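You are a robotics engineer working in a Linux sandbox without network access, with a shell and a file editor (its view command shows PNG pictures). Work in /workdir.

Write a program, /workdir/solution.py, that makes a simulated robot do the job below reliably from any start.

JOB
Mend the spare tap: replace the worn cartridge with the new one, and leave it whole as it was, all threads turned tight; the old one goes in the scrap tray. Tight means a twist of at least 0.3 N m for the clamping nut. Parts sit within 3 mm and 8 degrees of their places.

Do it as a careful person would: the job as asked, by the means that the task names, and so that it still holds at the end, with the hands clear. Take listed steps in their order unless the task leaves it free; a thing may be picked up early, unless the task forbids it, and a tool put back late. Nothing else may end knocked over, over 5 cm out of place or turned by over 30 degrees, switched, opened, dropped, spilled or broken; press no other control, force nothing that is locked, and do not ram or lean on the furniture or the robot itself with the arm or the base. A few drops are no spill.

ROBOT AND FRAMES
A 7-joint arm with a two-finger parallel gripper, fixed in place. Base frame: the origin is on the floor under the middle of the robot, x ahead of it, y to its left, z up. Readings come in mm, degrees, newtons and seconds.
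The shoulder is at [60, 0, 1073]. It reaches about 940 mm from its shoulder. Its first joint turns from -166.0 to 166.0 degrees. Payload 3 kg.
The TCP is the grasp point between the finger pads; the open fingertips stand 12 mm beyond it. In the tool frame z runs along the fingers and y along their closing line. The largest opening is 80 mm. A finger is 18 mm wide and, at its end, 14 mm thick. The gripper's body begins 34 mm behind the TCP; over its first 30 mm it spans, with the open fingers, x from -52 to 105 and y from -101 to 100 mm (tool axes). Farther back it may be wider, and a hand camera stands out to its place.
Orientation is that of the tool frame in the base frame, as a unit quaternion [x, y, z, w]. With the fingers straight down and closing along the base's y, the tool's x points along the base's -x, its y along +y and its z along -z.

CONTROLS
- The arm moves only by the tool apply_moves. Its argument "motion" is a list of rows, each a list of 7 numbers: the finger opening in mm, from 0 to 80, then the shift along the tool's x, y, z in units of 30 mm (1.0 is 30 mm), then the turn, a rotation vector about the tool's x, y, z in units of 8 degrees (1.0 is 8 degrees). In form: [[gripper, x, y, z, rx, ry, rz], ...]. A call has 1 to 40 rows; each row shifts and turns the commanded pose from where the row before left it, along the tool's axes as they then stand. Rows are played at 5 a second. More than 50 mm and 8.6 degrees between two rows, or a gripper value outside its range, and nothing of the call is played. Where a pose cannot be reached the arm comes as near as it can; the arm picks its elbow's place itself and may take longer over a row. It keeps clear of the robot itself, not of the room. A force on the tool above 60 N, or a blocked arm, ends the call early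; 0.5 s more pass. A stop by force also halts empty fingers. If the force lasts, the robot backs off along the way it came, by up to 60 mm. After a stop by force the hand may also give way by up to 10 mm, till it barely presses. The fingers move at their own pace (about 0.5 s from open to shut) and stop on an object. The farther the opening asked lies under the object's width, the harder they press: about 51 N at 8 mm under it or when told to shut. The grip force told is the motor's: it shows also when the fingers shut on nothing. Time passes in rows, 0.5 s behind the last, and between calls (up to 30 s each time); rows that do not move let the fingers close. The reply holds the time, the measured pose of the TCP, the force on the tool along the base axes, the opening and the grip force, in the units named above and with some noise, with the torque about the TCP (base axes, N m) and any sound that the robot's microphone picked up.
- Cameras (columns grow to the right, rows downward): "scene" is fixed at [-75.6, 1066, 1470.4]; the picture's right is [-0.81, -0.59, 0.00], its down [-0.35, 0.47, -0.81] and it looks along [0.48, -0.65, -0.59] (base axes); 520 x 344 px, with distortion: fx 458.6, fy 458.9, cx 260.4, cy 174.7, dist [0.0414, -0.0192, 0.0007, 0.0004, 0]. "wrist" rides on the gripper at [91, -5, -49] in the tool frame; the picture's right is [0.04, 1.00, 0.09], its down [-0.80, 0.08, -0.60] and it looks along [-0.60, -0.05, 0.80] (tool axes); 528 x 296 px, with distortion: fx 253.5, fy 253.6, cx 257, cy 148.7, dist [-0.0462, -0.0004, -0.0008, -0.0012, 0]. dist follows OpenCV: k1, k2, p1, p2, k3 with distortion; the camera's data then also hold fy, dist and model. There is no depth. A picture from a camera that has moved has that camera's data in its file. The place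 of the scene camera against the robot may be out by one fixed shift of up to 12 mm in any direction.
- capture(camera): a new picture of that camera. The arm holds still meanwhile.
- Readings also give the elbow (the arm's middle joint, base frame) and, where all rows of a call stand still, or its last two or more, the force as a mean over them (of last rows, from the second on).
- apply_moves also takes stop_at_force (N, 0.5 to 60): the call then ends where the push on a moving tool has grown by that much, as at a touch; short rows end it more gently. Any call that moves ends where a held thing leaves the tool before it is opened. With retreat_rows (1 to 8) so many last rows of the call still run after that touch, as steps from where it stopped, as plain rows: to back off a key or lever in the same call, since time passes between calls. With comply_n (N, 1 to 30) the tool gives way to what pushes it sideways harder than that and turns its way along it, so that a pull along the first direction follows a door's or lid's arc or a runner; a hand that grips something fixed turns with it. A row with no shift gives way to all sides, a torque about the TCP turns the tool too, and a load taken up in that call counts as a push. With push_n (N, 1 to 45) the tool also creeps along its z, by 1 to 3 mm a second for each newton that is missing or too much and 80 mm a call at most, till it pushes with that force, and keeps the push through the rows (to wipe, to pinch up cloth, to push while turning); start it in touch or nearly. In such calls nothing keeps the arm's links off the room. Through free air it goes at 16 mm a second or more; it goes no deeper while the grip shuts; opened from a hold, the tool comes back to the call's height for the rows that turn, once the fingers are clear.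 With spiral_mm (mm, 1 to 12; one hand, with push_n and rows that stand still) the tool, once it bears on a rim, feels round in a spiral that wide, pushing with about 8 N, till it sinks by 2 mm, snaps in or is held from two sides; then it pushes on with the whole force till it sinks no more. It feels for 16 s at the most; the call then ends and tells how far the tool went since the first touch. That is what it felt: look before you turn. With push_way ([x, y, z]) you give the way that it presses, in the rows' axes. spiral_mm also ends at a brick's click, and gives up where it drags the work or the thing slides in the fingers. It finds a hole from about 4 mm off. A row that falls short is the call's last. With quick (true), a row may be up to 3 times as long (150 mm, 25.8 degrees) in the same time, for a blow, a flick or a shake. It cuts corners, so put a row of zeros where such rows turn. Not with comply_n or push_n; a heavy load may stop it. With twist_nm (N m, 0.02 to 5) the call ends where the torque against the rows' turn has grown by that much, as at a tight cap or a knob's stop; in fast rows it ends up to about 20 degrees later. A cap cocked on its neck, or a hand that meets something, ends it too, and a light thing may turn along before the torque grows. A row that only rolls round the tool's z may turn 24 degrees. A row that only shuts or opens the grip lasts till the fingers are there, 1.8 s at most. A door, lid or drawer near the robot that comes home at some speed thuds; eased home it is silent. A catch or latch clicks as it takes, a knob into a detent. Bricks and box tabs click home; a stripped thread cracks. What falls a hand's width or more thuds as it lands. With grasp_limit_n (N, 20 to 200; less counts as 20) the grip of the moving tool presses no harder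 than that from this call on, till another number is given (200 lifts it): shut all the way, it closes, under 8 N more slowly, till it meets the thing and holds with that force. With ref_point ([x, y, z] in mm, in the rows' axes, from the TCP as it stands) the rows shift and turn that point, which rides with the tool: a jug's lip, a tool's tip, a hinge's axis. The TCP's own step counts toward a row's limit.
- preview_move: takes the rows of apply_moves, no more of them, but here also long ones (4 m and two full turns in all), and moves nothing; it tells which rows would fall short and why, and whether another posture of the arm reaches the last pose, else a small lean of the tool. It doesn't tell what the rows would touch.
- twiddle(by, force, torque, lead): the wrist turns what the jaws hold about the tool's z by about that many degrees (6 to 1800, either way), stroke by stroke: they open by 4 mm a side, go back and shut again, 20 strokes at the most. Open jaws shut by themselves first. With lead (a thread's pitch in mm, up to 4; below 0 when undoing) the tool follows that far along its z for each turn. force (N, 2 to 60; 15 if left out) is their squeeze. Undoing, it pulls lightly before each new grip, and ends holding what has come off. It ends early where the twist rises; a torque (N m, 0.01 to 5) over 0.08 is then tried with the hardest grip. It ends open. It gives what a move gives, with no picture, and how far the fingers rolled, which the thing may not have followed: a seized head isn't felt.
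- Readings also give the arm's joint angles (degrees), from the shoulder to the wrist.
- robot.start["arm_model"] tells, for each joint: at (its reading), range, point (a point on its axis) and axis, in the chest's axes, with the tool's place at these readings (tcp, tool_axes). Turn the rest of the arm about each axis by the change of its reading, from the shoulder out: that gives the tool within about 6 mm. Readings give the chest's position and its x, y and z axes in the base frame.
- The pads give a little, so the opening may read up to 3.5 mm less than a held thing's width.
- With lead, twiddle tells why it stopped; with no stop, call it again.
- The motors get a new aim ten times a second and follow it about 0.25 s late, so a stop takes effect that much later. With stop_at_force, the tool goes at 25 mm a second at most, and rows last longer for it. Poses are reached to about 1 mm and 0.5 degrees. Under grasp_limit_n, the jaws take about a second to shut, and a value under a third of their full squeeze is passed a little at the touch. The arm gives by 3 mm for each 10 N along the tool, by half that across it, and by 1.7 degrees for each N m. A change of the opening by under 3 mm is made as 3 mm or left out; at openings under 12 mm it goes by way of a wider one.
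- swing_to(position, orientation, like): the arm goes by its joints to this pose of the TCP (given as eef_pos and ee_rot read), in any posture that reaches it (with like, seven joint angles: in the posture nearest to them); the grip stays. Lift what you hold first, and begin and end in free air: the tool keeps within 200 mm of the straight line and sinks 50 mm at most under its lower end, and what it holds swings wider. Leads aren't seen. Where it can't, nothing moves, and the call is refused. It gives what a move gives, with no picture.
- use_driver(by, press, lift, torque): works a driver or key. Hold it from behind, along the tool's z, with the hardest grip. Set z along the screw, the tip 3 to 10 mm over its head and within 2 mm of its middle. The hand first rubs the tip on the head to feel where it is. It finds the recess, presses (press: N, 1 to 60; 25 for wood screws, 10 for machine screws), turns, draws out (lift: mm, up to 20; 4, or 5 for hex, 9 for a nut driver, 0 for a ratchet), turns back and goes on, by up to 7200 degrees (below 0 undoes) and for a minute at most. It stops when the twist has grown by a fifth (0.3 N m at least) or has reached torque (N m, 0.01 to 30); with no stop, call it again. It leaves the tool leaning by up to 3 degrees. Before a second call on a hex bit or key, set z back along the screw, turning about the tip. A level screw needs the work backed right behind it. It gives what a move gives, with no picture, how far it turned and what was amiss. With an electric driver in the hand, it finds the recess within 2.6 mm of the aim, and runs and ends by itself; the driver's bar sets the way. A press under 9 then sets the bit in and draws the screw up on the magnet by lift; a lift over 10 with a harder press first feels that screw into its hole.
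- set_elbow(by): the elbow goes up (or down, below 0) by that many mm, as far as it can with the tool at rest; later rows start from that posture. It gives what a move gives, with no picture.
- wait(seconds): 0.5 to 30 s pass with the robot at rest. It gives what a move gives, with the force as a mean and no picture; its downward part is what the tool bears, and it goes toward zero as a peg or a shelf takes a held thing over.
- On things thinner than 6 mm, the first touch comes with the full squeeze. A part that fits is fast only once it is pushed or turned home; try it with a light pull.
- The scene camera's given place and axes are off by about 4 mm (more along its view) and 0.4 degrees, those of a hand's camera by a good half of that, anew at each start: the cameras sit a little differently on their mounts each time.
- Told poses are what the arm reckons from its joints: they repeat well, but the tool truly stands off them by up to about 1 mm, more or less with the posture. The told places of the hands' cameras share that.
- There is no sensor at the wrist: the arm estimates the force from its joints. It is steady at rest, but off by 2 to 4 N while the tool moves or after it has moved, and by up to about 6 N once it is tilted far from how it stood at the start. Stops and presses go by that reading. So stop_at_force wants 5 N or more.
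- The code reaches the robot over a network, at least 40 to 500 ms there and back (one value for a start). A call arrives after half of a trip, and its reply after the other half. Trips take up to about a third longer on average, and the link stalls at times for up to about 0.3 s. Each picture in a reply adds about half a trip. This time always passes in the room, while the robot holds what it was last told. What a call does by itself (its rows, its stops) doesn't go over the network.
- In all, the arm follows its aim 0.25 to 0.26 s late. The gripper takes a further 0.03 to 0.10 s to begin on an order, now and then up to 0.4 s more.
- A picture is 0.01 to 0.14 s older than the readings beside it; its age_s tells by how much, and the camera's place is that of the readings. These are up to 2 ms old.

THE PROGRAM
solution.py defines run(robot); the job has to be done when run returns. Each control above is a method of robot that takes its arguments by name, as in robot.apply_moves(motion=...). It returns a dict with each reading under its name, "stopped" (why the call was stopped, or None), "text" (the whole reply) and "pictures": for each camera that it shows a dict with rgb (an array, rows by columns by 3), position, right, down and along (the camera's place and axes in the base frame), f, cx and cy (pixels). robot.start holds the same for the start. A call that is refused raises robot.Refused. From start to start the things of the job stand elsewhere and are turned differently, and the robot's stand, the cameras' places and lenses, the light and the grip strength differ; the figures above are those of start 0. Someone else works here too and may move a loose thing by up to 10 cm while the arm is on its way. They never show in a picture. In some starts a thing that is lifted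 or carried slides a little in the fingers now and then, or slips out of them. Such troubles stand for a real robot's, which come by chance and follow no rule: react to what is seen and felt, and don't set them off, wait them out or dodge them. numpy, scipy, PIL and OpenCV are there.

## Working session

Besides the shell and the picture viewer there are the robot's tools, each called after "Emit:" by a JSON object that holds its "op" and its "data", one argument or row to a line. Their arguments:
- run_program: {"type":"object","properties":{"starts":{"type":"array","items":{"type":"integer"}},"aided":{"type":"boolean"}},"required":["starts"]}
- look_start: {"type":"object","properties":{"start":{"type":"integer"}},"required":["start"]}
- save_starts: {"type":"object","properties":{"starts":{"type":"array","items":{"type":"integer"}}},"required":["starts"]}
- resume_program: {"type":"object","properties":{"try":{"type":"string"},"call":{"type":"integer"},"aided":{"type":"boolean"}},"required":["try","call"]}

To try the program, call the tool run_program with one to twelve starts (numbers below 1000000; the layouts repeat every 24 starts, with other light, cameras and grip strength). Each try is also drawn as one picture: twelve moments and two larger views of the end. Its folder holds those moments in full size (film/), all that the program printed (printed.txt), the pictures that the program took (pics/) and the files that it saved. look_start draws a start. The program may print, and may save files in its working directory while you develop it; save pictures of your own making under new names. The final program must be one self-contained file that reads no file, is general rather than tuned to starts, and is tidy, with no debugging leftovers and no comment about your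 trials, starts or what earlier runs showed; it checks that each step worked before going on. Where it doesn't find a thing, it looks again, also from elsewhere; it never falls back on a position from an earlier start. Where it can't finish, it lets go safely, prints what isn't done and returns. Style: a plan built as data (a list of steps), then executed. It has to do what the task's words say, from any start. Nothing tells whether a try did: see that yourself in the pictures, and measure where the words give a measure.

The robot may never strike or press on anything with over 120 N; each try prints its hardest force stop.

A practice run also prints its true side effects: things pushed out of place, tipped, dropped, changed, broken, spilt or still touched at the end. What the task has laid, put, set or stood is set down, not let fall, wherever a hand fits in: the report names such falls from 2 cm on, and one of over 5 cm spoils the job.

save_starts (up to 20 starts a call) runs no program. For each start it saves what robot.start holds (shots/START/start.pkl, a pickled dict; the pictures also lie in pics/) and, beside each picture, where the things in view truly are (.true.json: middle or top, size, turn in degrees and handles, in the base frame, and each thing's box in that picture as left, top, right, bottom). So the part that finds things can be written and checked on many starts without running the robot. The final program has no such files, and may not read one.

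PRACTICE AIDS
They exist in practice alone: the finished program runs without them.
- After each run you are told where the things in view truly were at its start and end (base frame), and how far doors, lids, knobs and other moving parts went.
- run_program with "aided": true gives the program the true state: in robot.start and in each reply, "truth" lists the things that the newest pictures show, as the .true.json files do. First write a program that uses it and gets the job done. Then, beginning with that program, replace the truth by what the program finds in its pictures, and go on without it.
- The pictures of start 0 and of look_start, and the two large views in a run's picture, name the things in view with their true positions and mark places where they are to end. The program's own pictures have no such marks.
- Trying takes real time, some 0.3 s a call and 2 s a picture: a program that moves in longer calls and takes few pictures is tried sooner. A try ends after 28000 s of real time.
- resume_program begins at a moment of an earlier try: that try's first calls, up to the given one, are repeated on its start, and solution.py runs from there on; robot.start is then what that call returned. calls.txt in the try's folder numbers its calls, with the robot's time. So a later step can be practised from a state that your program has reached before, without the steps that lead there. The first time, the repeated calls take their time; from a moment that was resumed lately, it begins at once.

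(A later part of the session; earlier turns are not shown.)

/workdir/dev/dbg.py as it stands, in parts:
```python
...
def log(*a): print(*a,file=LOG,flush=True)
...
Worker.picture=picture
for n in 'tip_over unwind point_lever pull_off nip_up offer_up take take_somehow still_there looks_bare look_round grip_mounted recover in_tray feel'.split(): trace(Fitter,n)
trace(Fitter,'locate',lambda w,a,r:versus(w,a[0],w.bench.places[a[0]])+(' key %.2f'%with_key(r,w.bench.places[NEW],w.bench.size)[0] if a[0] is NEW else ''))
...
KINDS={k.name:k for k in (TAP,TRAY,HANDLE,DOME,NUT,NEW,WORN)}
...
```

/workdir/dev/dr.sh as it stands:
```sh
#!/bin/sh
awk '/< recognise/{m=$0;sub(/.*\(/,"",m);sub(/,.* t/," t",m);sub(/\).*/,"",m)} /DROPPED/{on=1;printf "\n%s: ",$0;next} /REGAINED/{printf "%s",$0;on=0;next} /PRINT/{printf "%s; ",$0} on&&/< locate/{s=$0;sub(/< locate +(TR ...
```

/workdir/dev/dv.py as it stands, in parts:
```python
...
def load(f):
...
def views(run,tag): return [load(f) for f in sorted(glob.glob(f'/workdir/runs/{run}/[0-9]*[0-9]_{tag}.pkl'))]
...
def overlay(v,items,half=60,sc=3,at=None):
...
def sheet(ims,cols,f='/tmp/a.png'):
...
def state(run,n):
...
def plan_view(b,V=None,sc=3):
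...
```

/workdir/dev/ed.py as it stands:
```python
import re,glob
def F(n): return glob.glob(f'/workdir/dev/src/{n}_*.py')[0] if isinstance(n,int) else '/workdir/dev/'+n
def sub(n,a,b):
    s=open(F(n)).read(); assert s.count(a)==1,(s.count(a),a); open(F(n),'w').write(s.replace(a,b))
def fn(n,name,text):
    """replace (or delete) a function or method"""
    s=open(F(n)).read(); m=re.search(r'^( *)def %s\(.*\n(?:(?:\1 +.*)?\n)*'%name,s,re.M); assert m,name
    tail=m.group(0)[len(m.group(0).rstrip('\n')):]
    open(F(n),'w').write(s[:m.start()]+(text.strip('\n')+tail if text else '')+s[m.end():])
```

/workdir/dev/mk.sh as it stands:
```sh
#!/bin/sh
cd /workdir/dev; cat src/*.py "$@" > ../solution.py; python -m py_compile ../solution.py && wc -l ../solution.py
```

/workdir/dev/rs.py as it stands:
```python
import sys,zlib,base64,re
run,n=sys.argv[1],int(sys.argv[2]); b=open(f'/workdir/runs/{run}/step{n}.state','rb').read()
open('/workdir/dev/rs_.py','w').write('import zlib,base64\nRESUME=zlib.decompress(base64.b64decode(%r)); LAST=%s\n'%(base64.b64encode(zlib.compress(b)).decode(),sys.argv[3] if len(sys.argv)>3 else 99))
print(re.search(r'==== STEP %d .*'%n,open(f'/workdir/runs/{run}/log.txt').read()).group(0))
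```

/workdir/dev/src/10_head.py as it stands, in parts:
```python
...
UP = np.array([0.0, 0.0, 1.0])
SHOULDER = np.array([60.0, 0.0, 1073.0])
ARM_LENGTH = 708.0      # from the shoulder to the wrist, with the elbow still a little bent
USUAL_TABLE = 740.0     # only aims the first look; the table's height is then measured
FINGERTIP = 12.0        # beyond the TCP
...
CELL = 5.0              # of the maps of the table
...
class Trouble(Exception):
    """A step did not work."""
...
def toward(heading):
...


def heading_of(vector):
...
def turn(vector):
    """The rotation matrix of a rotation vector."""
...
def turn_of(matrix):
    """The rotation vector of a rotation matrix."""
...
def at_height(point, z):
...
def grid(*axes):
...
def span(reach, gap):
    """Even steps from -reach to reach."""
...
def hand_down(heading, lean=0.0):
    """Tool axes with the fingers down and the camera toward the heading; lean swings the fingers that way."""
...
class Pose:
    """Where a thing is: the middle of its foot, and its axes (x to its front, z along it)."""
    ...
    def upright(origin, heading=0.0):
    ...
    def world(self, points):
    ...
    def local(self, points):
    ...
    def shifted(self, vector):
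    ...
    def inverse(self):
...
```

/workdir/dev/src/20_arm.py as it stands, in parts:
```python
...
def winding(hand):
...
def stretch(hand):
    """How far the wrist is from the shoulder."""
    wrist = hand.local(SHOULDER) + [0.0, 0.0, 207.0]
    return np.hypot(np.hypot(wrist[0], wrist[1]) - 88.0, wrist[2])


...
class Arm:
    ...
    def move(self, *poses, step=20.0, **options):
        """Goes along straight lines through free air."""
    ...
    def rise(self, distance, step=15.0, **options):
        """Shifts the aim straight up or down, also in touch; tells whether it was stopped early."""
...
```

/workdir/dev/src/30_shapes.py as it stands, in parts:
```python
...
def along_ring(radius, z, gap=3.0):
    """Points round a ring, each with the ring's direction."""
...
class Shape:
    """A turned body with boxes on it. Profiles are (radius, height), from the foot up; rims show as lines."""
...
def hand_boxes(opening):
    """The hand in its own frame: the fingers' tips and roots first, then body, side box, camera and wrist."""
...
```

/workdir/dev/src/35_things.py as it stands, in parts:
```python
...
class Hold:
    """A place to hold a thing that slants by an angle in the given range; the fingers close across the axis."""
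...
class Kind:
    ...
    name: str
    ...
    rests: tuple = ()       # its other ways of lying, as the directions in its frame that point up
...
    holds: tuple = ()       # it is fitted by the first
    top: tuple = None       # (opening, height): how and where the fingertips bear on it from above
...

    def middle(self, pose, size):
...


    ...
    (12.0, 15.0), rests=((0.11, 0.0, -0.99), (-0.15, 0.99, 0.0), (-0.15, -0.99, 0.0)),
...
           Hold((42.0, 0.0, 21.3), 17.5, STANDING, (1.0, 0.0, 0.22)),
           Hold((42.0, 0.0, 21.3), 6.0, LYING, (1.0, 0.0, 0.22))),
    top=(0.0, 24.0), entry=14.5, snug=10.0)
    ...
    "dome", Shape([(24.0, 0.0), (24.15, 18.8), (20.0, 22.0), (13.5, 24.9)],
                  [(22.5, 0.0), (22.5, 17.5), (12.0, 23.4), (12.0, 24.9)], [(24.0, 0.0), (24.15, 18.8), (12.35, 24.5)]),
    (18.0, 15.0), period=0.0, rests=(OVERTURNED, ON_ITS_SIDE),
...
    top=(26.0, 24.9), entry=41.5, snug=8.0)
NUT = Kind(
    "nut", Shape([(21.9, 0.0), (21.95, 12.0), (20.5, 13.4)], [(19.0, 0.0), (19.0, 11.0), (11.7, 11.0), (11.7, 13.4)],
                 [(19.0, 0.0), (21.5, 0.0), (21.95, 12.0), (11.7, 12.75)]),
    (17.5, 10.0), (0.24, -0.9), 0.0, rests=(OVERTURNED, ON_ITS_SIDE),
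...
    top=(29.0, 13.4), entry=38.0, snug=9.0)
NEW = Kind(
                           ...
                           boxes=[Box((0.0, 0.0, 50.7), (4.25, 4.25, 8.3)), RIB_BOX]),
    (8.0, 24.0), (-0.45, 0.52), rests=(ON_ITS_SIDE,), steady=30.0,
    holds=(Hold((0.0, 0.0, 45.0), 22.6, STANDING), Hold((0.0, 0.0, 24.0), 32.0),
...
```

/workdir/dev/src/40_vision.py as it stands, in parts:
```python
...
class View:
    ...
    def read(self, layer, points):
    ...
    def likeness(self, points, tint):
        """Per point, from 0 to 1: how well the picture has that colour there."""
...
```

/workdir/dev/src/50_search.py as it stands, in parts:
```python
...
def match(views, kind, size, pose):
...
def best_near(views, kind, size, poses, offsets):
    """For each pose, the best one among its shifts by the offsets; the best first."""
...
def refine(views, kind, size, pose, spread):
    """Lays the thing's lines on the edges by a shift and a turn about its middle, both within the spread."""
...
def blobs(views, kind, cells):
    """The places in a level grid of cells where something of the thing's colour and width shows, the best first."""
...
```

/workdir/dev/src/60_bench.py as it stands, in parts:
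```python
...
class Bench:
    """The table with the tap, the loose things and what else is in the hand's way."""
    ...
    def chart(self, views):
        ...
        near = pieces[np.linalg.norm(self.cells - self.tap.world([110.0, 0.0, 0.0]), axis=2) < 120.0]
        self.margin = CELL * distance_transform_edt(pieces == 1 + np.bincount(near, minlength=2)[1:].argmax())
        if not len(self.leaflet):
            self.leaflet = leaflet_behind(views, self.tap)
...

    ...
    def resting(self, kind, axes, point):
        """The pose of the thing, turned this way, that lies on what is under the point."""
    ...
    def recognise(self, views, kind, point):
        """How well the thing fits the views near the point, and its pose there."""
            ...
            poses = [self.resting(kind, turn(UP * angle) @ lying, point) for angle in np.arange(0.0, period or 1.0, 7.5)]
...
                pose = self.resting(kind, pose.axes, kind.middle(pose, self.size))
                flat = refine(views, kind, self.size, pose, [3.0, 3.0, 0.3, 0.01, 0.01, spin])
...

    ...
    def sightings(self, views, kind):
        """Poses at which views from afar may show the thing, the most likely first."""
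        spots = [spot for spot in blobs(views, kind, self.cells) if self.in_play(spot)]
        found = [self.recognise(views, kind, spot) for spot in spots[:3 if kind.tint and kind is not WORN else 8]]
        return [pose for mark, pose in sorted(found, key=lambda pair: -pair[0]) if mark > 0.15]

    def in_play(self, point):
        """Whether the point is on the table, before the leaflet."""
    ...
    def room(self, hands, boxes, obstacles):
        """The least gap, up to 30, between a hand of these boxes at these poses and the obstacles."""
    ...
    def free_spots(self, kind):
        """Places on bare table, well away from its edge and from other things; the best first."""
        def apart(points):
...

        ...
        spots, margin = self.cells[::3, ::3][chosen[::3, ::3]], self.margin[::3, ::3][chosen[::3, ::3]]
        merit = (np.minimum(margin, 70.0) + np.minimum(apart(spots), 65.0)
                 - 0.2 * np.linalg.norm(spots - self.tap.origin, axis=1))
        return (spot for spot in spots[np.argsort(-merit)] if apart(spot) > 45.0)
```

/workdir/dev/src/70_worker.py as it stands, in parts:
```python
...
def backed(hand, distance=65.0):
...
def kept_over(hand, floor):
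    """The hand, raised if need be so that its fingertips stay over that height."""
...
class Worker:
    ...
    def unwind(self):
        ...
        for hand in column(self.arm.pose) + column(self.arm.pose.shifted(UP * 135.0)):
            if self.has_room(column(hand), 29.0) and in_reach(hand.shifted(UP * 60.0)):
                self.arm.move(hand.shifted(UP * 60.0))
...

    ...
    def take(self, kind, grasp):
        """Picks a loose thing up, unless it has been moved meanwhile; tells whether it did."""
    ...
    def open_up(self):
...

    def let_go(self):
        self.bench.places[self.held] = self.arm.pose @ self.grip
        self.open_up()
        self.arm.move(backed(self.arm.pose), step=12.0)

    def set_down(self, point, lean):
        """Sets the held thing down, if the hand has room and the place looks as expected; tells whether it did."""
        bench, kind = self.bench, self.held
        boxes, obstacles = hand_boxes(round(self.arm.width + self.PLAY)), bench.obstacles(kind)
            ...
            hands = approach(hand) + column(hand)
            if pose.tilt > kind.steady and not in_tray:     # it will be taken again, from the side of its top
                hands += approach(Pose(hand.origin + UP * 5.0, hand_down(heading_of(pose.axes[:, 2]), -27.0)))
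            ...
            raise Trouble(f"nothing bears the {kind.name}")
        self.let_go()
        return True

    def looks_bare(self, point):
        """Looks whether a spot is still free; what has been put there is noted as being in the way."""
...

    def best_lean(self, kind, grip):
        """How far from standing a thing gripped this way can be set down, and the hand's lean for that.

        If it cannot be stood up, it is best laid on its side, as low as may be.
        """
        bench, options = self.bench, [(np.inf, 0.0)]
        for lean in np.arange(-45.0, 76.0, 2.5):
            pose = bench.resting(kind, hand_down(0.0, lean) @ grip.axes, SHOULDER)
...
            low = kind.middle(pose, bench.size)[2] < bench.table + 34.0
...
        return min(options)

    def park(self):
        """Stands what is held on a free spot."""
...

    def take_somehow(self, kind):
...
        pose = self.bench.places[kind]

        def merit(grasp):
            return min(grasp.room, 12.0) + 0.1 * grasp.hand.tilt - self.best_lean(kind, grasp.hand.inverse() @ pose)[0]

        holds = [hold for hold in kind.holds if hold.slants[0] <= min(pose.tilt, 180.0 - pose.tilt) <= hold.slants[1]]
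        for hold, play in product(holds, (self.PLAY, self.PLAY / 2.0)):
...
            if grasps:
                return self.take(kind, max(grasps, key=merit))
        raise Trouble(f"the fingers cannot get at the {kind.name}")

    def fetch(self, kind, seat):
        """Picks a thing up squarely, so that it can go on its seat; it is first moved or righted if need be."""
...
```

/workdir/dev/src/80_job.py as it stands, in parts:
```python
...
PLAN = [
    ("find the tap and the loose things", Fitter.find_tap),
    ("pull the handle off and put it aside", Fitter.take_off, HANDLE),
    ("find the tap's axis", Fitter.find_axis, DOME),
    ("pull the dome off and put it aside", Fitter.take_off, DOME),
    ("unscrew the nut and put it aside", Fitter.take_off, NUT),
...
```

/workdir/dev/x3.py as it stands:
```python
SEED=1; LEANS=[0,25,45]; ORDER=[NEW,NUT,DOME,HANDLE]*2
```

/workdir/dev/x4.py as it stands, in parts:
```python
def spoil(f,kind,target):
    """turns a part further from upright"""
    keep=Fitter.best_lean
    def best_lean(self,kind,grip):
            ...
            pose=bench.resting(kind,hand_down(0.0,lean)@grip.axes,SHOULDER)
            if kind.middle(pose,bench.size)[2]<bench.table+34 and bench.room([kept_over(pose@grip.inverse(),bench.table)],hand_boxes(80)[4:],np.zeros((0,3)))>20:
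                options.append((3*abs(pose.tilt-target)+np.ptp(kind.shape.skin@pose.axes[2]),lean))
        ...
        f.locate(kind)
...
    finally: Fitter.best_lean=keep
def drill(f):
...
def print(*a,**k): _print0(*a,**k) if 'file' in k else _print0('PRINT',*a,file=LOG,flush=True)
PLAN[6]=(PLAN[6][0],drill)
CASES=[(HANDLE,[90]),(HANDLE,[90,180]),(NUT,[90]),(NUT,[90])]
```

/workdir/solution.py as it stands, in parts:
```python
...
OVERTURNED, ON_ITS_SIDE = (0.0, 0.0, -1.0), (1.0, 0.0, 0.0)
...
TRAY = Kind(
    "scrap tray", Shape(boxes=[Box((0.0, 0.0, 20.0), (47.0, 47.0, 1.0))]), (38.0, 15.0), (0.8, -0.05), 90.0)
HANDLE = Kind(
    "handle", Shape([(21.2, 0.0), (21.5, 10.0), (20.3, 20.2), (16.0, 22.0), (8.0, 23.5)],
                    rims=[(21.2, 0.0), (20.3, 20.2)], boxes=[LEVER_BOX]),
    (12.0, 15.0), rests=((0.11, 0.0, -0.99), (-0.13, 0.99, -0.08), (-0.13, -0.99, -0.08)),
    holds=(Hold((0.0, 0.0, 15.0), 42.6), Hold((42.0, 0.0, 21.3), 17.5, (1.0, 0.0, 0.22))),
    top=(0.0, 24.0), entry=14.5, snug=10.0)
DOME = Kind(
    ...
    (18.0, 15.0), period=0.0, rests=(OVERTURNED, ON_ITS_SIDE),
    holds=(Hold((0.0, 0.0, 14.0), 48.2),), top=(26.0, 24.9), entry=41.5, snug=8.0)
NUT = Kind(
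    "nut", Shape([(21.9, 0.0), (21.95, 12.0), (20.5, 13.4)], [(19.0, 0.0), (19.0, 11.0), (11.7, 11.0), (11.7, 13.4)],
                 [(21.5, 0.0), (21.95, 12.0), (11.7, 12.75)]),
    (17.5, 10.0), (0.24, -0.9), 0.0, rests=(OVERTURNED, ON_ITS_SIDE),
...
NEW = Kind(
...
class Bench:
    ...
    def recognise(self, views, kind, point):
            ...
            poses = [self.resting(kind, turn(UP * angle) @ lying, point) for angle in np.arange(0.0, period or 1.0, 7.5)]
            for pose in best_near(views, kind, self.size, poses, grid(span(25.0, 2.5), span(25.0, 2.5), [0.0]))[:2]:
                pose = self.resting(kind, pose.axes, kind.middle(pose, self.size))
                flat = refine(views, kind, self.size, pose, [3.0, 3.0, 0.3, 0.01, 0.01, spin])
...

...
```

```bash
cd /workdir/dev; python - <<'EOF'
from ed import *
fn(70,'tip_over','')
fn(70,'best_grasp','')
fn(70,'take_somehow','''
    def take_somehow(self, kind):
        """Picks up a thing that lies amiss, in the way that lets it be stood up best."""
        pose = self.bench.places[kind]

        def merit(grasp):
            return min(grasp.room, 12.0) + 0.1 * grasp.hand.tilt - self.best_lean(kind, grasp.hand.inverse() @ pose)[0]

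        holds = [hold for hold in kind.holds if hold.slants[0] <= min(pose.tilt, 180.0 - pose.tilt) <= hold.slants[1]]
        for hold, play in product(holds, (self.PLAY, self.PLAY / 2.0)):
            grasps = list(self.grasps(kind, hold, np.arange(-35.0, 66.0, 5.0), play))
            if grasps:
                return self.take(kind, max(grasps, key=merit))
        raise Trouble(f"the fingers cannot get at the {kind.name}")
''')
fn(70,'best_lean','''
    def best_lean(self, kind, grip):
        """How far from standing a thing gripped this way can be set down, and the hand's lean for that.

        If it cannot be stood up, it is best laid on its side, as low as may be.
        """
        bench, options = self.bench, [(np.inf, 0.0)]
        for lean in np.arange(-45.0, 76.0, 2.5):
            pose = bench.resting(kind, hand_down(0.0, lean) @ grip.axes, SHOULDER)
            hand = kept_over(pose @ grip.inverse(), bench.table)
            low = kind.middle(pose, bench.size)[2] < bench.table + 34.0
            if low and bench.room([hand], hand_boxes(80)[4:], np.zeros((0, 3))) > 20.0:
                lying = 45.0 + abs(pose.tilt - 90.0) + np.ptp(kind.shape.skin @ pose.axes[2])
                options.append((pose.tilt if pose.tilt < kind.steady else lying, lean))
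        return min(options)
''')
sub(70,"if pose.tilt > STANDING[1] and","if pose.tilt > kind.steady and")
sub(35,"    holds: tuple = () ","    steady: float = 45.0    # the tilt from which it is sure to settle on its foot\n    holds: tuple = () ")
sub(35,"""holds=(Hold((0.0, 0.0, 15.0), 42.6), Hold((42.0, 0.0, 21.3), 17.5, STANDING, (1.0, 0.0, 0.22)),
""","""holds=(Hold((0.0, 0.0, 15.0), 42.6), Hold((0.0, 0.0, 1.0), 42.4, LYING),
           Hold((42.0, 0.0, 21.3), 17.5, STANDING, (1.0, 0.0, 0.22)),
""")
sub(35,"holds=(Hold((0.0, 0.0, 14.0), 48.2),), top","holds=(Hold((0.0, 0.0, 14.0), 48.2), Hold((16.0, 0.0, 12.4), 24.9, LYING, (0.0, 1.0, 0.0))),\n    top")
sub(35,"holds=(Hold((0.0, 0.0, 14.0), 43.9),), top","holds=(Hold((0.0, 0.0, 14.0), 43.9), Hold((16.0, 0.0, 6.7), 13.4, LYING, (0.0, 1.0, 0.0))),\n    top")
sub(35,"(-0.45, 0.52), rests=(ON_ITS_SIDE,),","(-0.45, 0.52), rests=(ON_ITS_SIDE,), steady=30.0,")
sub(35,"[(21.5, 0.0), (21.95, 12.0), (11.7, 12.75)]","[(19.0, 0.0), (21.5, 0.0), (21.95, 12.0), (11.7, 12.75)]")
sub(60,'''            for pose in best_near(views, kind, self.size, poses, grid(span(25.0, 2.5), span(25.0, 2.5), [0.0]))[:2]:
''','''            best, *others = best_near(views, kind, self.size, poses, grid(span(30.0, 2.5), span(30.0, 2.5), [0.0]))
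            unlike = [pose for pose in others if np.linalg.norm(turn_of(pose.axes @ best.axes.T)) > 30.0]
            for pose in [best, *others[:1], *unlike[:1]]:
''')
s=open('x4.py').read()
a=s.index("        if kind is HANDLE and target==180"); b=s.index("    finally")
s=s[:a]+"        f.take_somehow(kind); f.park()\n"+s[b:]
s=s.replace("bench.room([pose@grip.inverse()],hand_boxes(80)[2:]","bench.room([kept_over(pose@grip.inverse(),bench.table)],hand_boxes(80)[4:]")
open('x4.py','w').write(s)
EOF
cat > h2.py <<'EOF'
from dv import *
import re
run=sys.argv[1]; kind=KINDS[sys.argv[2]]; b=state(run,6).bench; V=views(run,'locate'); b.places={k:v for k,v in b.places.items() if k is TRAY}
L=[l for l in open(f'../runs/{run}/log.txt')]
rec=[l for i,l in enumerate(L) if l.startswith('< recognise') and L[i-1].startswith('    #')]
for i,l in enumerate(rec):
    if kind.name not in l: continue
    W=V[4*i:4*i+4]; o=np.array(re.search(r'\[(.*)\]',l).group(1).split(),float)
    m,p=b.recognise(W,kind,o); q=refine(W,kind,b.size,p@Pose(UP*13.4,turn([180,0,0])),[3,3,.3,.01,.01,5])
    print(i,l[12:-8],'-> %.2f'%m,p.origin,'t%.0f z%.0f'%(p.tilt,heading_of(p.axes[:,2])),'flipped %.2f'%match(W,kind,b.size,q))
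EOF
python h2.py 027_start15 nut;  ./mk.sh dbg.py rs_.py x4.py
```

```text
7 nut (0.79, [426.9 591.1 736.5] h25.8 t0 -> 0.79 [426.91 591.06 736.54] t0 z-127 flipped 0.65
8 nut (0.25, [378.4 430.4 736.8] h139.2 t0 -> 0.73 [367.26 431.86 750.23] t180 z120 flipped 0.70
9 nut (0.72, [367.1 431.2 750.4] h139.2 t180 -> 0.70 [369.18 430.   750.23] t180 z105 flipped 0.67
10 nut (0.70, [425.6 576.7 750.4] h108.3 t180 -> 0.66 [424.98 577.03 750.35] t180 z36 flipped 0.65
11 nut (0.57, [424.4 572.2 758.7] h152.7 t90 -> 0.64 [424.37 572.22 758.73] t90 z153 flipped 0.59
12 nut (0.73, [427.6 573.4 750.3] h62.7 t180 -> 0.71 [427.41 573.33 750.4 ] t180 z99 flipped 0.66
13 nut (0.56, [425.4 593.1 758.7] h-40.9 t90 -> 0.61 [425.05 593.51 758.72] t90 z-40 flipped 0.56
14 nut (0.79, [427.7 576.  736.5] h154.3 t0 -> 0.79 [427.69 576.05 736.5 ] t0 z-134 flipped 0.65
1550 ../solution.py
```

Emit:
{"op": "resume_program", "data": {
  "try": "025_start15",
  "call": 153,
  "aided": true
}}

```text
start 15: the program ran to its end; ended at 1739 s after 485 calls; force stops 1, the hardest at 60 N; side effects: tp handle on the floor; picture: runs/029_start15/film.png
truly, at the start (base frame, mm): new cartridge middle [478.0, 503.0, 767.0], turned 134.0 degrees; dome cover middle [597.0, 452.0, 846.0], turned -93.0 degrees; mixer handle middle [562.0, 454.0, 879.0], turned -93.0 degrees; scrap tray top [460.0, 241.0, 741.0], turned 10.0 degrees; scrap tray middle [460.0, 241.0, 748.0], turned 10.0 degrees
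truly, at the end (base frame, mm): new cartridge middle [478.0, 503.0, 767.0], turned 134.0 degrees; clamping nut middle [465.0, 410.0, 743.0], turned -8.0 degrees; dome cover middle [519.0, 602.0, 749.0], turned -78.0 degrees; scrap tray middle [460.0, 241.0, 748.0], turned 10.0 degrees; spare tap leaflet middle [833.0, 417.0, 869.0], turned -97.0 degrees; dish soap bar middle [721.0, 119.0, 759.0], turned -47.0 degrees
truly, parts that move: green mailer left front ear turns from 90 (shut) to 0 (open) degrees: -0 at the start, -0 to -0 on the way, -0 at the end; green mailer front wall turns from 90 (shut) to 0 (open) degrees: 0 at the start, 0 to 0 on the way, 0 at the end; green mailer left outer wall turns from 90 (shut) to 0 (open) degrees: 0 at the start, 0 to 0 on the way, 0 at the end; green mailer left wall top turns from 90 (shut) to 0 (open) degrees: 0 at the start, 0 to 0 on the way, 0 at the end; green mailer left inner wall turns from 90 (shut) to 0 (open) degrees: 0 at the start, 0 to 0 on the way, 0 at the end; green mailer right front ear turns from 90 (shut) to 0 (open) degrees: -0 at the start, -0 to -0 on the way, -0 at the end; green mailer left back ear turns from 90 (shut) to 0 (open) degrees: 0 at the start, 0 to 0 on the way, 0 at the end; green mailer right outer wall turns from 90 (shut) to 0 (open) degrees: 0 at the start, 0 to 0 on the way, 0 at the end
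```

```bash
cd /workdir/dev; ls ../runs | tail -1; ./dr.sh $(ls ../runs | tail -1)
```

```text
029_start15

DROPPED handle: PRINT looking for the handle; L(0.50 t90  [ 0.6 38.9 -23.2] T 90 ) G(t155 f207 room 12) L(0.55 t0  [0.4 0.3 0.3] T 0 ) G(t180 f235 room 28) REGAINED handle True 54PRINT looking for the handle; 
DROPPED handle: L(0.50 t90  [ 21.7 32.6 -23.2] T 90 ) G(t155 f176 room 14) PRINT looking for the handle; PRINT looking for the handle; PRINT regain handle: the arm did not get where it was sent (it fell short); PRINT looking for the handle; PRINT looking for the handle; PRINT regain handle: the handle is nowhere to be seen; REGAINED handle False 187PRINT spoil: nothing bears the nut; PRINT looking for the nut; PRINT looking for the nut; PRINT spoil: the nut is nowhere to be seen; 
DROPPED nut: L(0.79 t0  [ 1.2 -0.3 -0. ] T 0 ) G(t180 f44 room 17) REGAINED nut True 21
DROPPED nut: L(0.63 t90  [-5.6 -2.1 -6.4] T 90 ) G(t125 f10 room 13) L(0.79 t0  [ 0.9 -0.3 0.1] T 0 ) G(t180 f220 room 21) REGAINED nut True 34PRINT the tap is mended; 
```

```bash
cd /workdir/dev; L=../runs/029_start15/log.txt; grep -A22 "f176 room 14" $L | cut -c1-170; echo; grep -B7 "nothing bears" $L | cut -c1-150; echo; grep -B4 -A1 "passed its limit" $L | cut -c1-170; echo; grep -B3 "fell short" $L | cut -c1-220; grep -n heard $L | cut -c1-130
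```

```text
> take handle G([427.3 350.4 758.3] h175.9 t155 f176 room 14)
    #304 moti=12 t788 [399.1, 351.8, 817.2] h176 q-159 j-22 l25 F [0, 1, 0] Tz 0.09 w 58.6 0
> still_there handle
< still_there  True  cpu0
    #306 moti=14 stop=12.0 t792 [428.1, 350.0, 757.6] h176 q-163 j-35 l25 F [0, 2, -1] Tz 0.07 w 58.6 0
    #307 moti=3 t794 [428.2, 350.0, 758.1] h176 q-163 j-35 l25 F [0, 1, 0] Tz 0.03 w 41.8 59
    #308 moti=6 t796 [399.9, 351.5, 816.7] h176 q-151 j-40 l25 F [0, 1, -1] Tz 0.06 w 41.8 59
< take  True  cpu0
< take_somehow  True  cpu0
    #309 moti=21 t801 [414.9, 356.0, 844.4] h-79 q-22 j9 l48 F [3, 1, 1] Tz -0.05 w 41.8 59
> looks_bare [415.5 351.3 736.8]
  HELD handle TRUE-est [ 1.6 -6.4 -3.3] yaw -0.7 tilt 17
< looks_bare  True  cpu0
    #311 moti=5 t803 [415.2, 355.7, 779.2] h-79 q-25 j8 l48 F [3, 2, 3] Tz -0.06 w 41.8 59
    #312 moti=20 stop=7.0 t807 [414.5, 356.1, 751.5] h-79 q-26 j7 l48 F [2, 1, 4] Tz -0.15 w 41.8 59 stopped in row 17: force
    #313 moti=3 t808 [414.5, 356.1, 751.5] h-79 q-26 j7 l48 F [2, 1, 2] Tz -0.14 w 57.8 0
    #314 moti=6 t810 [404.4, 403.1, 794.9] h-79 q-24 j9 l48 F [3, 0, 0] Tz -0.14 w 57.8 0
> locate handle
    #315 moti=28 t817 [412.3, 333.8, 897.1] h138 q-130 j-0 l0 F [1, 1, 0] Tz 0.04 w 79.8 0 heard: thud, thud
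    #317 moti=14 t820 [434.0, 347.3, 895.5] h226 q-44 j8 l0 F [0, 1, 0] Tz 0.04 w 79.8 0
    #319 moti=14 t824 [419.3, 370.6, 897.4] h-46 q39 j15 l0 F [1, 1, -1] Tz 0.06 w 79.8 0
    #321 moti=14 t828 [398.5, 357.0, 895.8] h42 q125 j26 l0 F [0, 2, 0] Tz 0.13 w 79.8 0
< recognise handle (0.13, [398.1 332.5 758.4] h-62.2 t90)  cpu5

    #497 by=200.0 t1366 [395.5, 598.6, 869.8] h166 q-146 j-20 l30 F [-1, 1, -1] Tz 0.1 w 43.3 59 out of reach, approached as far as the arm can: row 1
    #498 moti=36 t1374 [474.4, 403.6, 850.5] h45 q8 j58 l55 F [-4, 0, -2] Tz -0.02 w 43.3 59
> looks_bare [478.4 408.3 736.8]
  HELD nut TRUE-est [-3.7 -4.1 -7.1] yaw 138.5 tilt 85
< looks_bare  True  cpu0
    #500 moti=5 t1376 [475.6, 405.1, 787.8] h46 q64 j67 l54 F [-4, 1, -2] Tz -0.07 w 43.3 59
    #501 moti=20 stop=7.0 t1377 [475.7, 405.1, 787.8] h46 q64 j67 l54 F [-4, 1, -2] Tz -0.09 w 43.3 59 out of reach, approached as far as the arm can:
PRINT spoil: nothing bears the nut

> looks_bare [463.4 409.  736.8]
  HELD nut TRUE-est [1.4 0.2 0.2] yaw -134.3 tilt 0
< looks_bare  True  cpu0
    #575 moti=5 t1591 [463.6, 408.7, 777.2] h44 q118 j19 l0 F [0, 1, 1] Tz 0.02 w 43.7 59
    #576 moti=20 stop=7.0 t1594 [462.9, 408.7, 750.5] h44 q116 j17 l0 F [1, 1, 0] Tz 0.01 w 43.7 59 stopped in row 15: the force on the tool passed its limit at 60 N (the
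    #577 moti=3 t1596 [462.9, 408.8, 750.5] h44 q116 j17 l0 F [0, 2, 1] Tz 0.0 w 59.6 0

    #393 moti=21 t1063 [61.7, 216.5, 913.1] h83 q142 j26 l30 F [3, 1, 2] Tz -0.02 w 79.8 0
    #395 moti=15 t1067 [238.1, 101.7, 948.2] h-6 q116 j-2 l30 F [1, 3, 1] Tz 0.25 w 79.8 0
    #397 moti=19 t1070 [211.5, 116.8, 994.1] h-21 q114 j28 l19 F [0, 2, 0] Tz 0.17 w 79.8 0 out of reach, approached as far as the arm can: row 7 (row 7: the arm would meet the robot's body; short by 11
PRINT regain handle: the arm did not get where it was sent (it fell short)
224:    #315 moti=28 t817 [412.3, 333.8, 897.1] h138 q-130 j-0 l0 F [1, 1, 0] Tz 0.04 w 79.8 0 heard: thud, thud
```

View /workdir/runs/029_start15/film.png

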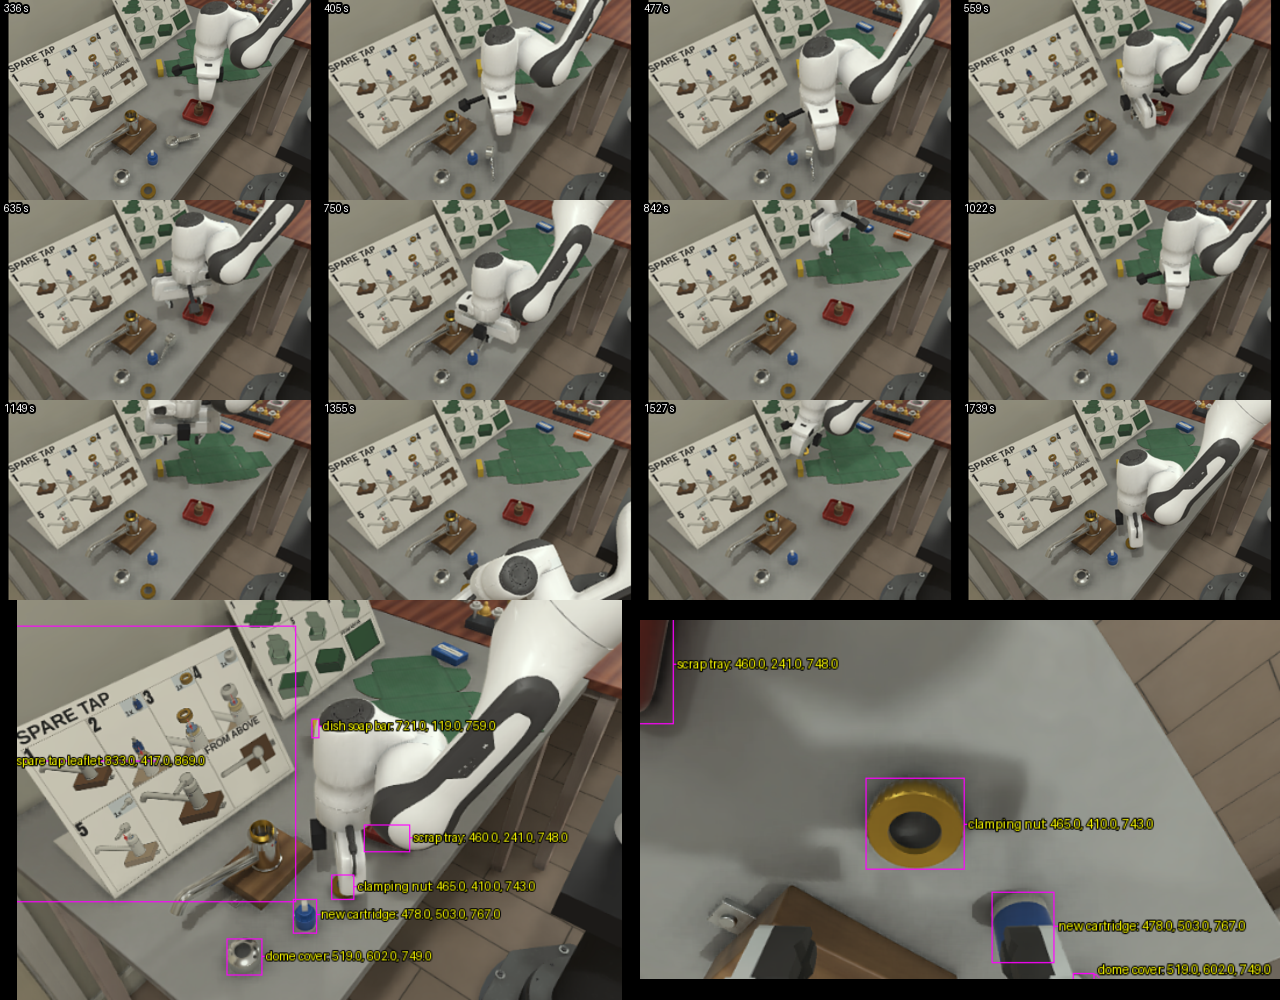

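```bash
cd /workdir/dev
grep -h "#501" ../runs/029_start15/log.txt | cut -c100-260; grep -h " preview " ../runs/*/log.txt | cut -c1-230 | sort -u -k3 | head -4
cat > h3.py <<'EOF'
from dv import *
run='027_start15'; b=state(run,6).bench; V=views(run,'locate'); b.places={}
ims=[]
for i,o in ((7,[427,591,740]),(10,[425,577,750]),(11,[424,572,758])):
    W=V[4*i:4*i+4]; m,p=b.recognise(W,NUT,np.array(o,float))
    ims+=[overlay(W[0],[],half=40,sc=3,at=p.world([0,0,7])),overlay(W[1],[],half=40,sc=3,at=p.world([0,0,7]))]+[overlay(v,[(NUT.shape,p,b.size)],half=40,sc=3,at=p.world([0,0,7])) for v in W[2:]]
sheet(ims,4)
EOF
python h3.py
```

```text
 59 out of reach, approached as far as the arm can: row 1 (row 1: joint 2, 5 at its end (1 is at the shoulder); sh
```

View /tmp/a.png

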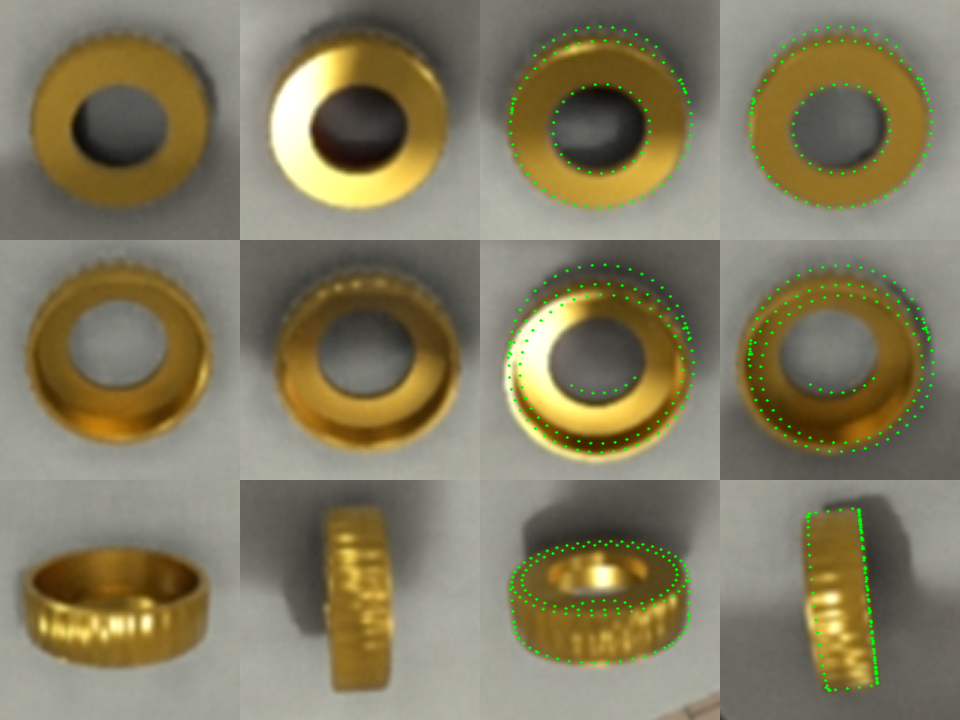

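```bash
cd /workdir/dev; cat > h4.py <<'EOF'
from dv import *
import re,os
from multiprocessing import Pool
def sets(kind):
    for run in sorted(os.listdir('../runs')):
        if run<'021' or not os.path.exists(f'../runs/{run}/log.txt'): continue
        L=open(f'../runs/{run}/log.txt').readlines(); fs=sorted(glob.glob(f'/workdir/runs/{run}/[0-9]*[0-9]_locate.pkl'))
        rec=[l for i,l in enumerate(L) if l.startswith('< recognise') and L[i-1].startswith('    #')]
        if len(rec)*4!=len(fs): continue
        for i,l in enumerate(rec):
            if kind in l and float(re.search(r'\((.*?),',l).group(1))>.4: yield run,i,l,fs[4*i:4*i+4]
O=[(21.9,0),(21.95,12),(20.5,13.4)]; I=[(19,0),(19,11),(11.7,11),(11.7,13.4)]; R=[(21.5,0),(21.95,12)]
VAR=[Shape(O,I,R+[(11.7,12.75)]),Shape(O,I,R+[(11.7,12.75)]*3),Shape(O,I,R+[(11.7,11),(11.5,12.2),(11.7,13.4)]),Shape(O,I,R+[(11.4,12.75)]*3)]
def job(a):
    run,i,l,fs=a; W=[load(f) for f in fs]; t=W[0].d['tap']; b=Bench(Pose.upright(*t[:2]),t[2]); b.places={}
    o=np.array(re.search(r'\[(.*)\]',l).group(1).split(),float); K=[replace(NUT,shape=s) for s in VAR]
    m,p=b.recognise(W,K[0],o); s='%s %d t%.0f'%(run,i,p.tilt)
    for k in K:
        r=[match(W,k,b.size,refine(W,k,b.size,q,[3,3,.3,.01,.01,5])) for q in (p,p@Pose(UP*13.4,turn([180,0,0])))]
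        s+=' | %.2f %+.2f'%(r[0],r[0]-r[1])
    r=[]
    for q in (p,p@Pose(UP*13.4,turn([180,0,0]))):
        pts=q.world(b.size*along_ring(8.5,12.2)[:,:3]); r.append(np.mean([v.likeness(pts,NUT.tint) for v in W]))
    return s+' | hole %.2f %.2f'%tuple(r)
with Pool(4) as P: print('\n'.join(P.map(job,list(sets('nut')))))
EOF
python h4.py
```

```text
021_start1 4 t0 | 0.79 +0.07 | 0.85 +0.17 | 0.83 +0.22 | 0.84 +0.20 | hole 0.03 0.31
021_start1 5 t0 | 0.79 +0.06 | 0.85 +0.15 | 0.82 +0.22 | 0.84 +0.19 | hole 0.04 0.31
021_start3 4 t0 | 0.77 +0.08 | 0.83 +0.19 | 0.81 +0.26 | 0.83 +0.23 | hole 0.12 0.35
021_start4 4 t0 | 0.79 +0.06 | 0.85 +0.15 | 0.83 +0.21 | 0.85 +0.18 | hole 0.04 0.35
023_start11 4 t0 | 0.77 +0.09 | 0.83 +0.19 | 0.81 +0.24 | 0.82 +0.22 | hole 0.05 0.32
023_start17 4 t0 | 0.77 +0.07 | 0.84 +0.19 | 0.82 +0.28 | 0.83 +0.23 | hole 0.14 0.33
023_start6 4 t0 | 0.75 +0.09 | 0.82 +0.20 | 0.80 +0.29 | 0.82 +0.24 | hole 0.04 0.37
023_start6 5 t0 | 0.74 +0.09 | 0.81 +0.21 | 0.78 +0.28 | 0.80 +0.24 | hole 0.03 0.44
023_start7 3 t0 | 0.79 +0.06 | 0.85 +0.13 | 0.83 +0.21 | 0.84 +0.17 | hole 0.10 0.27
023_start8 3 t0 | 0.77 +0.10 | 0.84 +0.22 | 0.82 +0.30 | 0.83 +0.27 | hole 0.05 0.35
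025_start0 3 t0 | 0.76 +0.09 | 0.83 +0.21 | 0.80 +0.29 | 0.82 +0.25 | hole 0.10 0.36
025_start12 4 t0 | 0.77 +0.09 | 0.84 +0.21 | 0.82 +0.30 | 0.83 +0.25 | hole 0.03 0.33
025_start13 3 t0 | 0.78 +0.09 | 0.84 +0.20 | 0.81 +0.29 | 0.83 +0.24 | hole 0.01 0.39
025_start15 3 t0 | 0.78 +0.06 | 0.84 +0.13 | 0.82 +0.19 | 0.84 +0.14 | hole 0.00 0.32
025_start16 4 t0 | 0.79 +0.06 | 0.85 +0.13 | 0.83 +0.22 | 0.85 +0.18 | hole 0.04 0.31
025_start17 5 t0 | 0.78 +0.08 | 0.84 +0.19 | 0.82 +0.28 | 0.84 +0.24 | hole 0.14 0.35
025_start17 6 t0 | 0.77 +0.07 | 0.83 +0.18 | 0.82 +0.28 | 0.83 +0.23 | hole 0.13 0.35
025_start9 3 t0 | 0.79 +0.06 | 0.85 +0.15 | 0.83 +0.24 | 0.85 +0.21 | hole 0.03 0.33
027_start15 7 t0 | 0.79 +0.06 | 0.84 +0.12 | 0.83 +0.19 | 0.84 +0.15 | hole 0.00 0.33
027_start15 9 t180 | 0.71 +0.04 | 0.75 +0.12 | 0.80 +0.16 | 0.77 +0.15 | hole 0.00 0.38
027_start15 10 t180 | 0.70 +0.05 | 0.73 +0.14 | 0.80 +0.19 | 0.75 +0.17 | hole 0.00 0.37
027_start15 11 t90 | 0.57 +0.01 | 0.53 -0.04 | 0.52 -0.03 | 0.53 -0.04 | hole 1.00 0.94
027_start15 12 t180 | 0.73 +0.07 | 0.76 +0.16 | 0.81 +0.18 | 0.78 +0.18 | hole 0.00 0.33
027_start15 13 t90 | 0.57 +0.03 | 0.57 +0.07 | 0.54 +0.04 | 0.58 +0.07 | hole 0.87 0.99
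027_start15 14 t0 | 0.79 +0.06 | 0.85 +0.12 | 0.83 +0.19 | 0.84 +0.13 | hole 0.00 0.31
```

```bash
cd /workdir/dev; python - <<'EOF'
from ed import *
sub(35,"[(19.0, 0.0), (21.5, 0.0), (21.95, 12.0), (11.7, 12.75)]","[(21.5, 0.0), (21.95, 12.0), (11.7, 11.0), (11.5, 12.2), (11.7, 13.4)]")
fn(20,'in_reach','''
def bent_back(hand):
    """About how far the hand is bent outward, past the line of the forearm."""
    wrist = hand.world([0.0, 0.0, -HAND_LENGTH]) - SHOULDER
    length, fingers = np.linalg.norm(wrist), hand.axes[:, 2]
    forearm = np.degrees(np.arccos(-wrist[2] / length)) - np.interp(length, [350.0, 600.0, 720.0], [52.0, 30.0, 0.0])
    return np.degrees(np.arctan2(fingers @ toward(heading_of(wrist)), -fingers[2])) - forearm


def in_reach(*hands):
    return all(235.0 < stretch(hand) < ARM_LENGTH and abs(winding(hand)) < 142.0 and bent_back(hand) < 5.0
               for hand in hands)
''')
sub(20,"[0.0, 0.0, 207.0]","[0.0, 0.0, HAND_LENGTH]")
sub(10,"USUAL_TABLE =","HAND_LENGTH = 207.0     # from the wrist to the TCP\nUSUAL_TABLE =")
fn(70,'let_go','''
    def let_go(self):
        """Opens and backs off; a leaning hand first draws out level, as a finger may be under the thing."""
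        hand = self.arm.pose
        self.bench.places[self.held] = hand @ self.grip
        self.open_up()
        self.arm.move(hand.shifted(at_height(-40.0 * hand.axes[:, 2], 3.0)), backed(hand), step=10.0)
''')
fn(60,'in_play','''
    def from_edge(self, points):
        """How far the points are within the table's edge."""
        outline = cv2.convexHull(np.float32(self.cells[self.margin > 10.0][:, :2]))
        return 10.0 + np.array([cv2.pointPolygonTest(outline, tuple(np.float32(point[:2])), True) for point in points])
''')
sub(60,'''        spots = [spot for spot in blobs(views, kind, self.cells) if self.in_play(spot)]
''','''        spots = blobs(views, kind, self.cells)
        spots = spots[(self.from_edge(spots) > -10.0) & (self.tap.local(spots)[:, 0] > -170.0)]
''')
sub(60,'''        self.margin = CELL * distance_transform_edt(pieces == 1 + np.bincount(near, minlength=2)[1:].argmax())
''','''        table = pieces == 1 + np.bincount(near, minlength=2)[1:].argmax()
        self.margin = np.maximum(self.margin, CELL * distance_transform_edt(table))
''')
sub(60,"np.minimum(apart(spots), 65.0)\n","np.minimum(apart(spots), 65.0) + 0.5 * np.minimum(self.from_edge(spots), 130.0)\n")
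sub(80,'''                self.let_go()
        self.arm.rise(30.0, 8.0)''','''                self.let_go()
            else:       # it is set down somewhere else next time
                bench.margin[np.linalg.norm((bench.cells - pose.origin)[..., :2], axis=2) < 40.0] *= 0.4
        self.arm.rise(30.0, 8.0)''')
EOF
cat > h5.py <<'EOF'
from dv import *
import os
ims=[]
for run in [r for r in sorted(os.listdir('../runs')) if r[:3] in('021','023','025')][3:]:
    if not os.path.exists(f'../runs/{run}/step1.state'): continue
    b=state(run,1).bench; im=plan_view(b,sc=2); s=''
    for kind in (HANDLE,DOME,NUT):
        p=next(b.free_spots(kind)); b.places[kind]=Pose.upright(p,b.tap.heading+90)
        q=(b.tap.local(p)-b.tap.local(b.cells[0,0]))/CELL*2; cv2.circle(im,(int(q[1]),int(q[0])),9,(0,255,0)); s+=' %.0f'%b.from_edge([p])[0]
    im=im[50:240,20:280].copy(); cv2.putText(im,run[9:]+':'+s,(3,185),0,.45,(255,255,0)); ims.append(im)
sheet(ims[-15:],5)
EOF
python h5.py
sed -e 's/NUT,shape/DOME,shape/; s/UP\*13.4/UP*24.9/g; s/sets(.nut.)/sets("dome")/' h4.py | python -c "
import sys,re;s=sys.stdin.read()
s=re.sub(r'O=\[.*\nVAR=.*','O=[(24.0, 0.0), (24.15, 18.8), (20.0, 22.0), (13.5, 24.9)];I=[(22.5, 0.0), (22.5, 17.5), (12.0, 23.4), (12.0, 24.9)];R=[(24.0, 0.0), (24.15, 18.8)]\nVAR=[Shape(O,I,R+[(12.35,24.5)]),Shape(O,I,R+[(12.35,24.5),(12,23.6)])]',s)
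s=s.replace('np.mean([v.likeness(pts,NUT.tint) for v in W])','0').replace(\"+' | hole %.2f %.2f'%tuple(r)\",'').replace('list(sets(\"dome\"))','list(sets(\"dome\"))[::2]')
open('h6.py','w').write(s)"; python h6.py
```

```text
021_start1 6 t0 | 0.63 +0.25 | 0.65 +0.36
021_start4 0 t0 | 0.65 +0.24 | 0.67 +0.33
023_start11 5 t0 | 0.54 +0.23 | 0.56 +0.31
023_start6 6 t0 | 0.50 +0.22 | 0.53 +0.31
023_start8 4 t0 | 0.64 +0.31 | 0.65 +0.38
025_start12 5 t0 | 0.60 +0.23 | 0.62 +0.31
025_start15 4 t0 | 0.65 +0.22 | 0.67 +0.31
025_start16 5 t180 | 0.52 +0.13 | 0.52 +0.13
025_start16 7 t90 | 0.49 +0.23 | 0.48 +0.21
025_start16 9 t90 | 0.50 +0.26 | 0.49 +0.25
025_start16 11 t90 | 0.53 +0.27 | 0.52 +0.27
025_start16 13 t90 | 0.52 +0.28 | 0.53 +0.26
025_start16 15 t90 | 0.49 +0.31 | 0.49 +0.16
025_start16 17 t90 | 0.52 +0.34 | 0.52 +0.27
025_start16 19 t90 | 0.52 +0.41 | 0.51 +0.38
025_start16 22 t180 | 0.53 +0.10 | 0.54 +0.15
025_start17 7 t0 | 0.61 +0.26 | 0.63 +0.33
027_start15 15 t0 | 0.63 +0.19 | 0.66 +0.29
027_start15 17 t180 | 0.56 +0.10 | 0.62 +0.14
027_start15 19 t90 | 0.43 +0.34 | 0.42 +0.31
```

View /tmp/a.png

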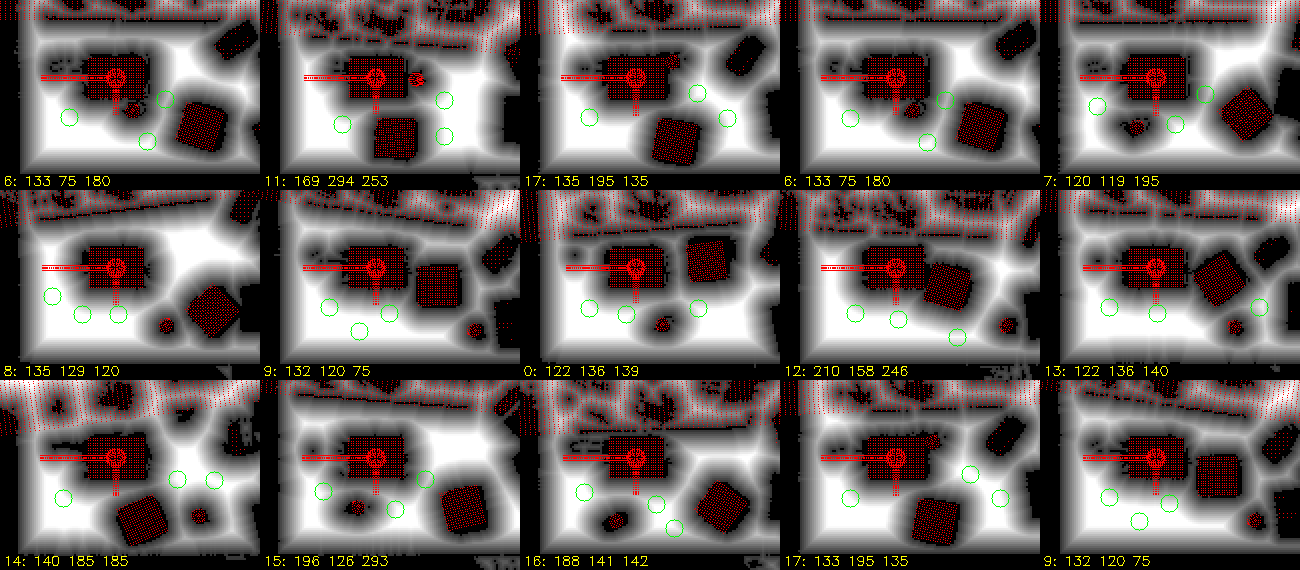

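```bash
cd /workdir/dev; python - <<'EOF'
from ed import *
sub(35,"[(24.0, 0.0), (24.15, 18.8), (12.35, 24.5)]),","\n                  [(24.0, 0.0), (24.15, 18.8), (12.0, 23.6), (12.35, 24.5)]),")
sub(35,"(12.0, 24.9)], \n","(12.0, 24.9)],\n")
sub(60,"self.margin > 10.0][:, :2]))\n        return 10.0 +","self.margin > 25.0][:, :2]))\n        return 25.0 +")
sub('x4.py',"CASES=[(HANDLE,[90]),(HANDLE,[90,180]),(NUT,[90]),(NUT,[90])]","CASES=[(HANDLE,[90]),(HANDLE,[90,180]),(HANDLE,[90])]\ndrill1=drill")
open('x3.py','w').write("SEED=2; LEANS=[0,0,15]; ORDER=[NEW,HANDLE,NUT,DOME,NEW,HANDLE]\n")
open('x5.py','w').write("PLAN[6]=(PLAN[6][0],lambda f:(drill1(f),drill(f)))\n")
EOF
python rs.py 025_start13 6 6; ./mk.sh dbg.py rs_.py x4.py x3.py x2.py x5.py
```

```text
==== STEP 6 press the new cartridge in call 145
1590 ../solution.py
```

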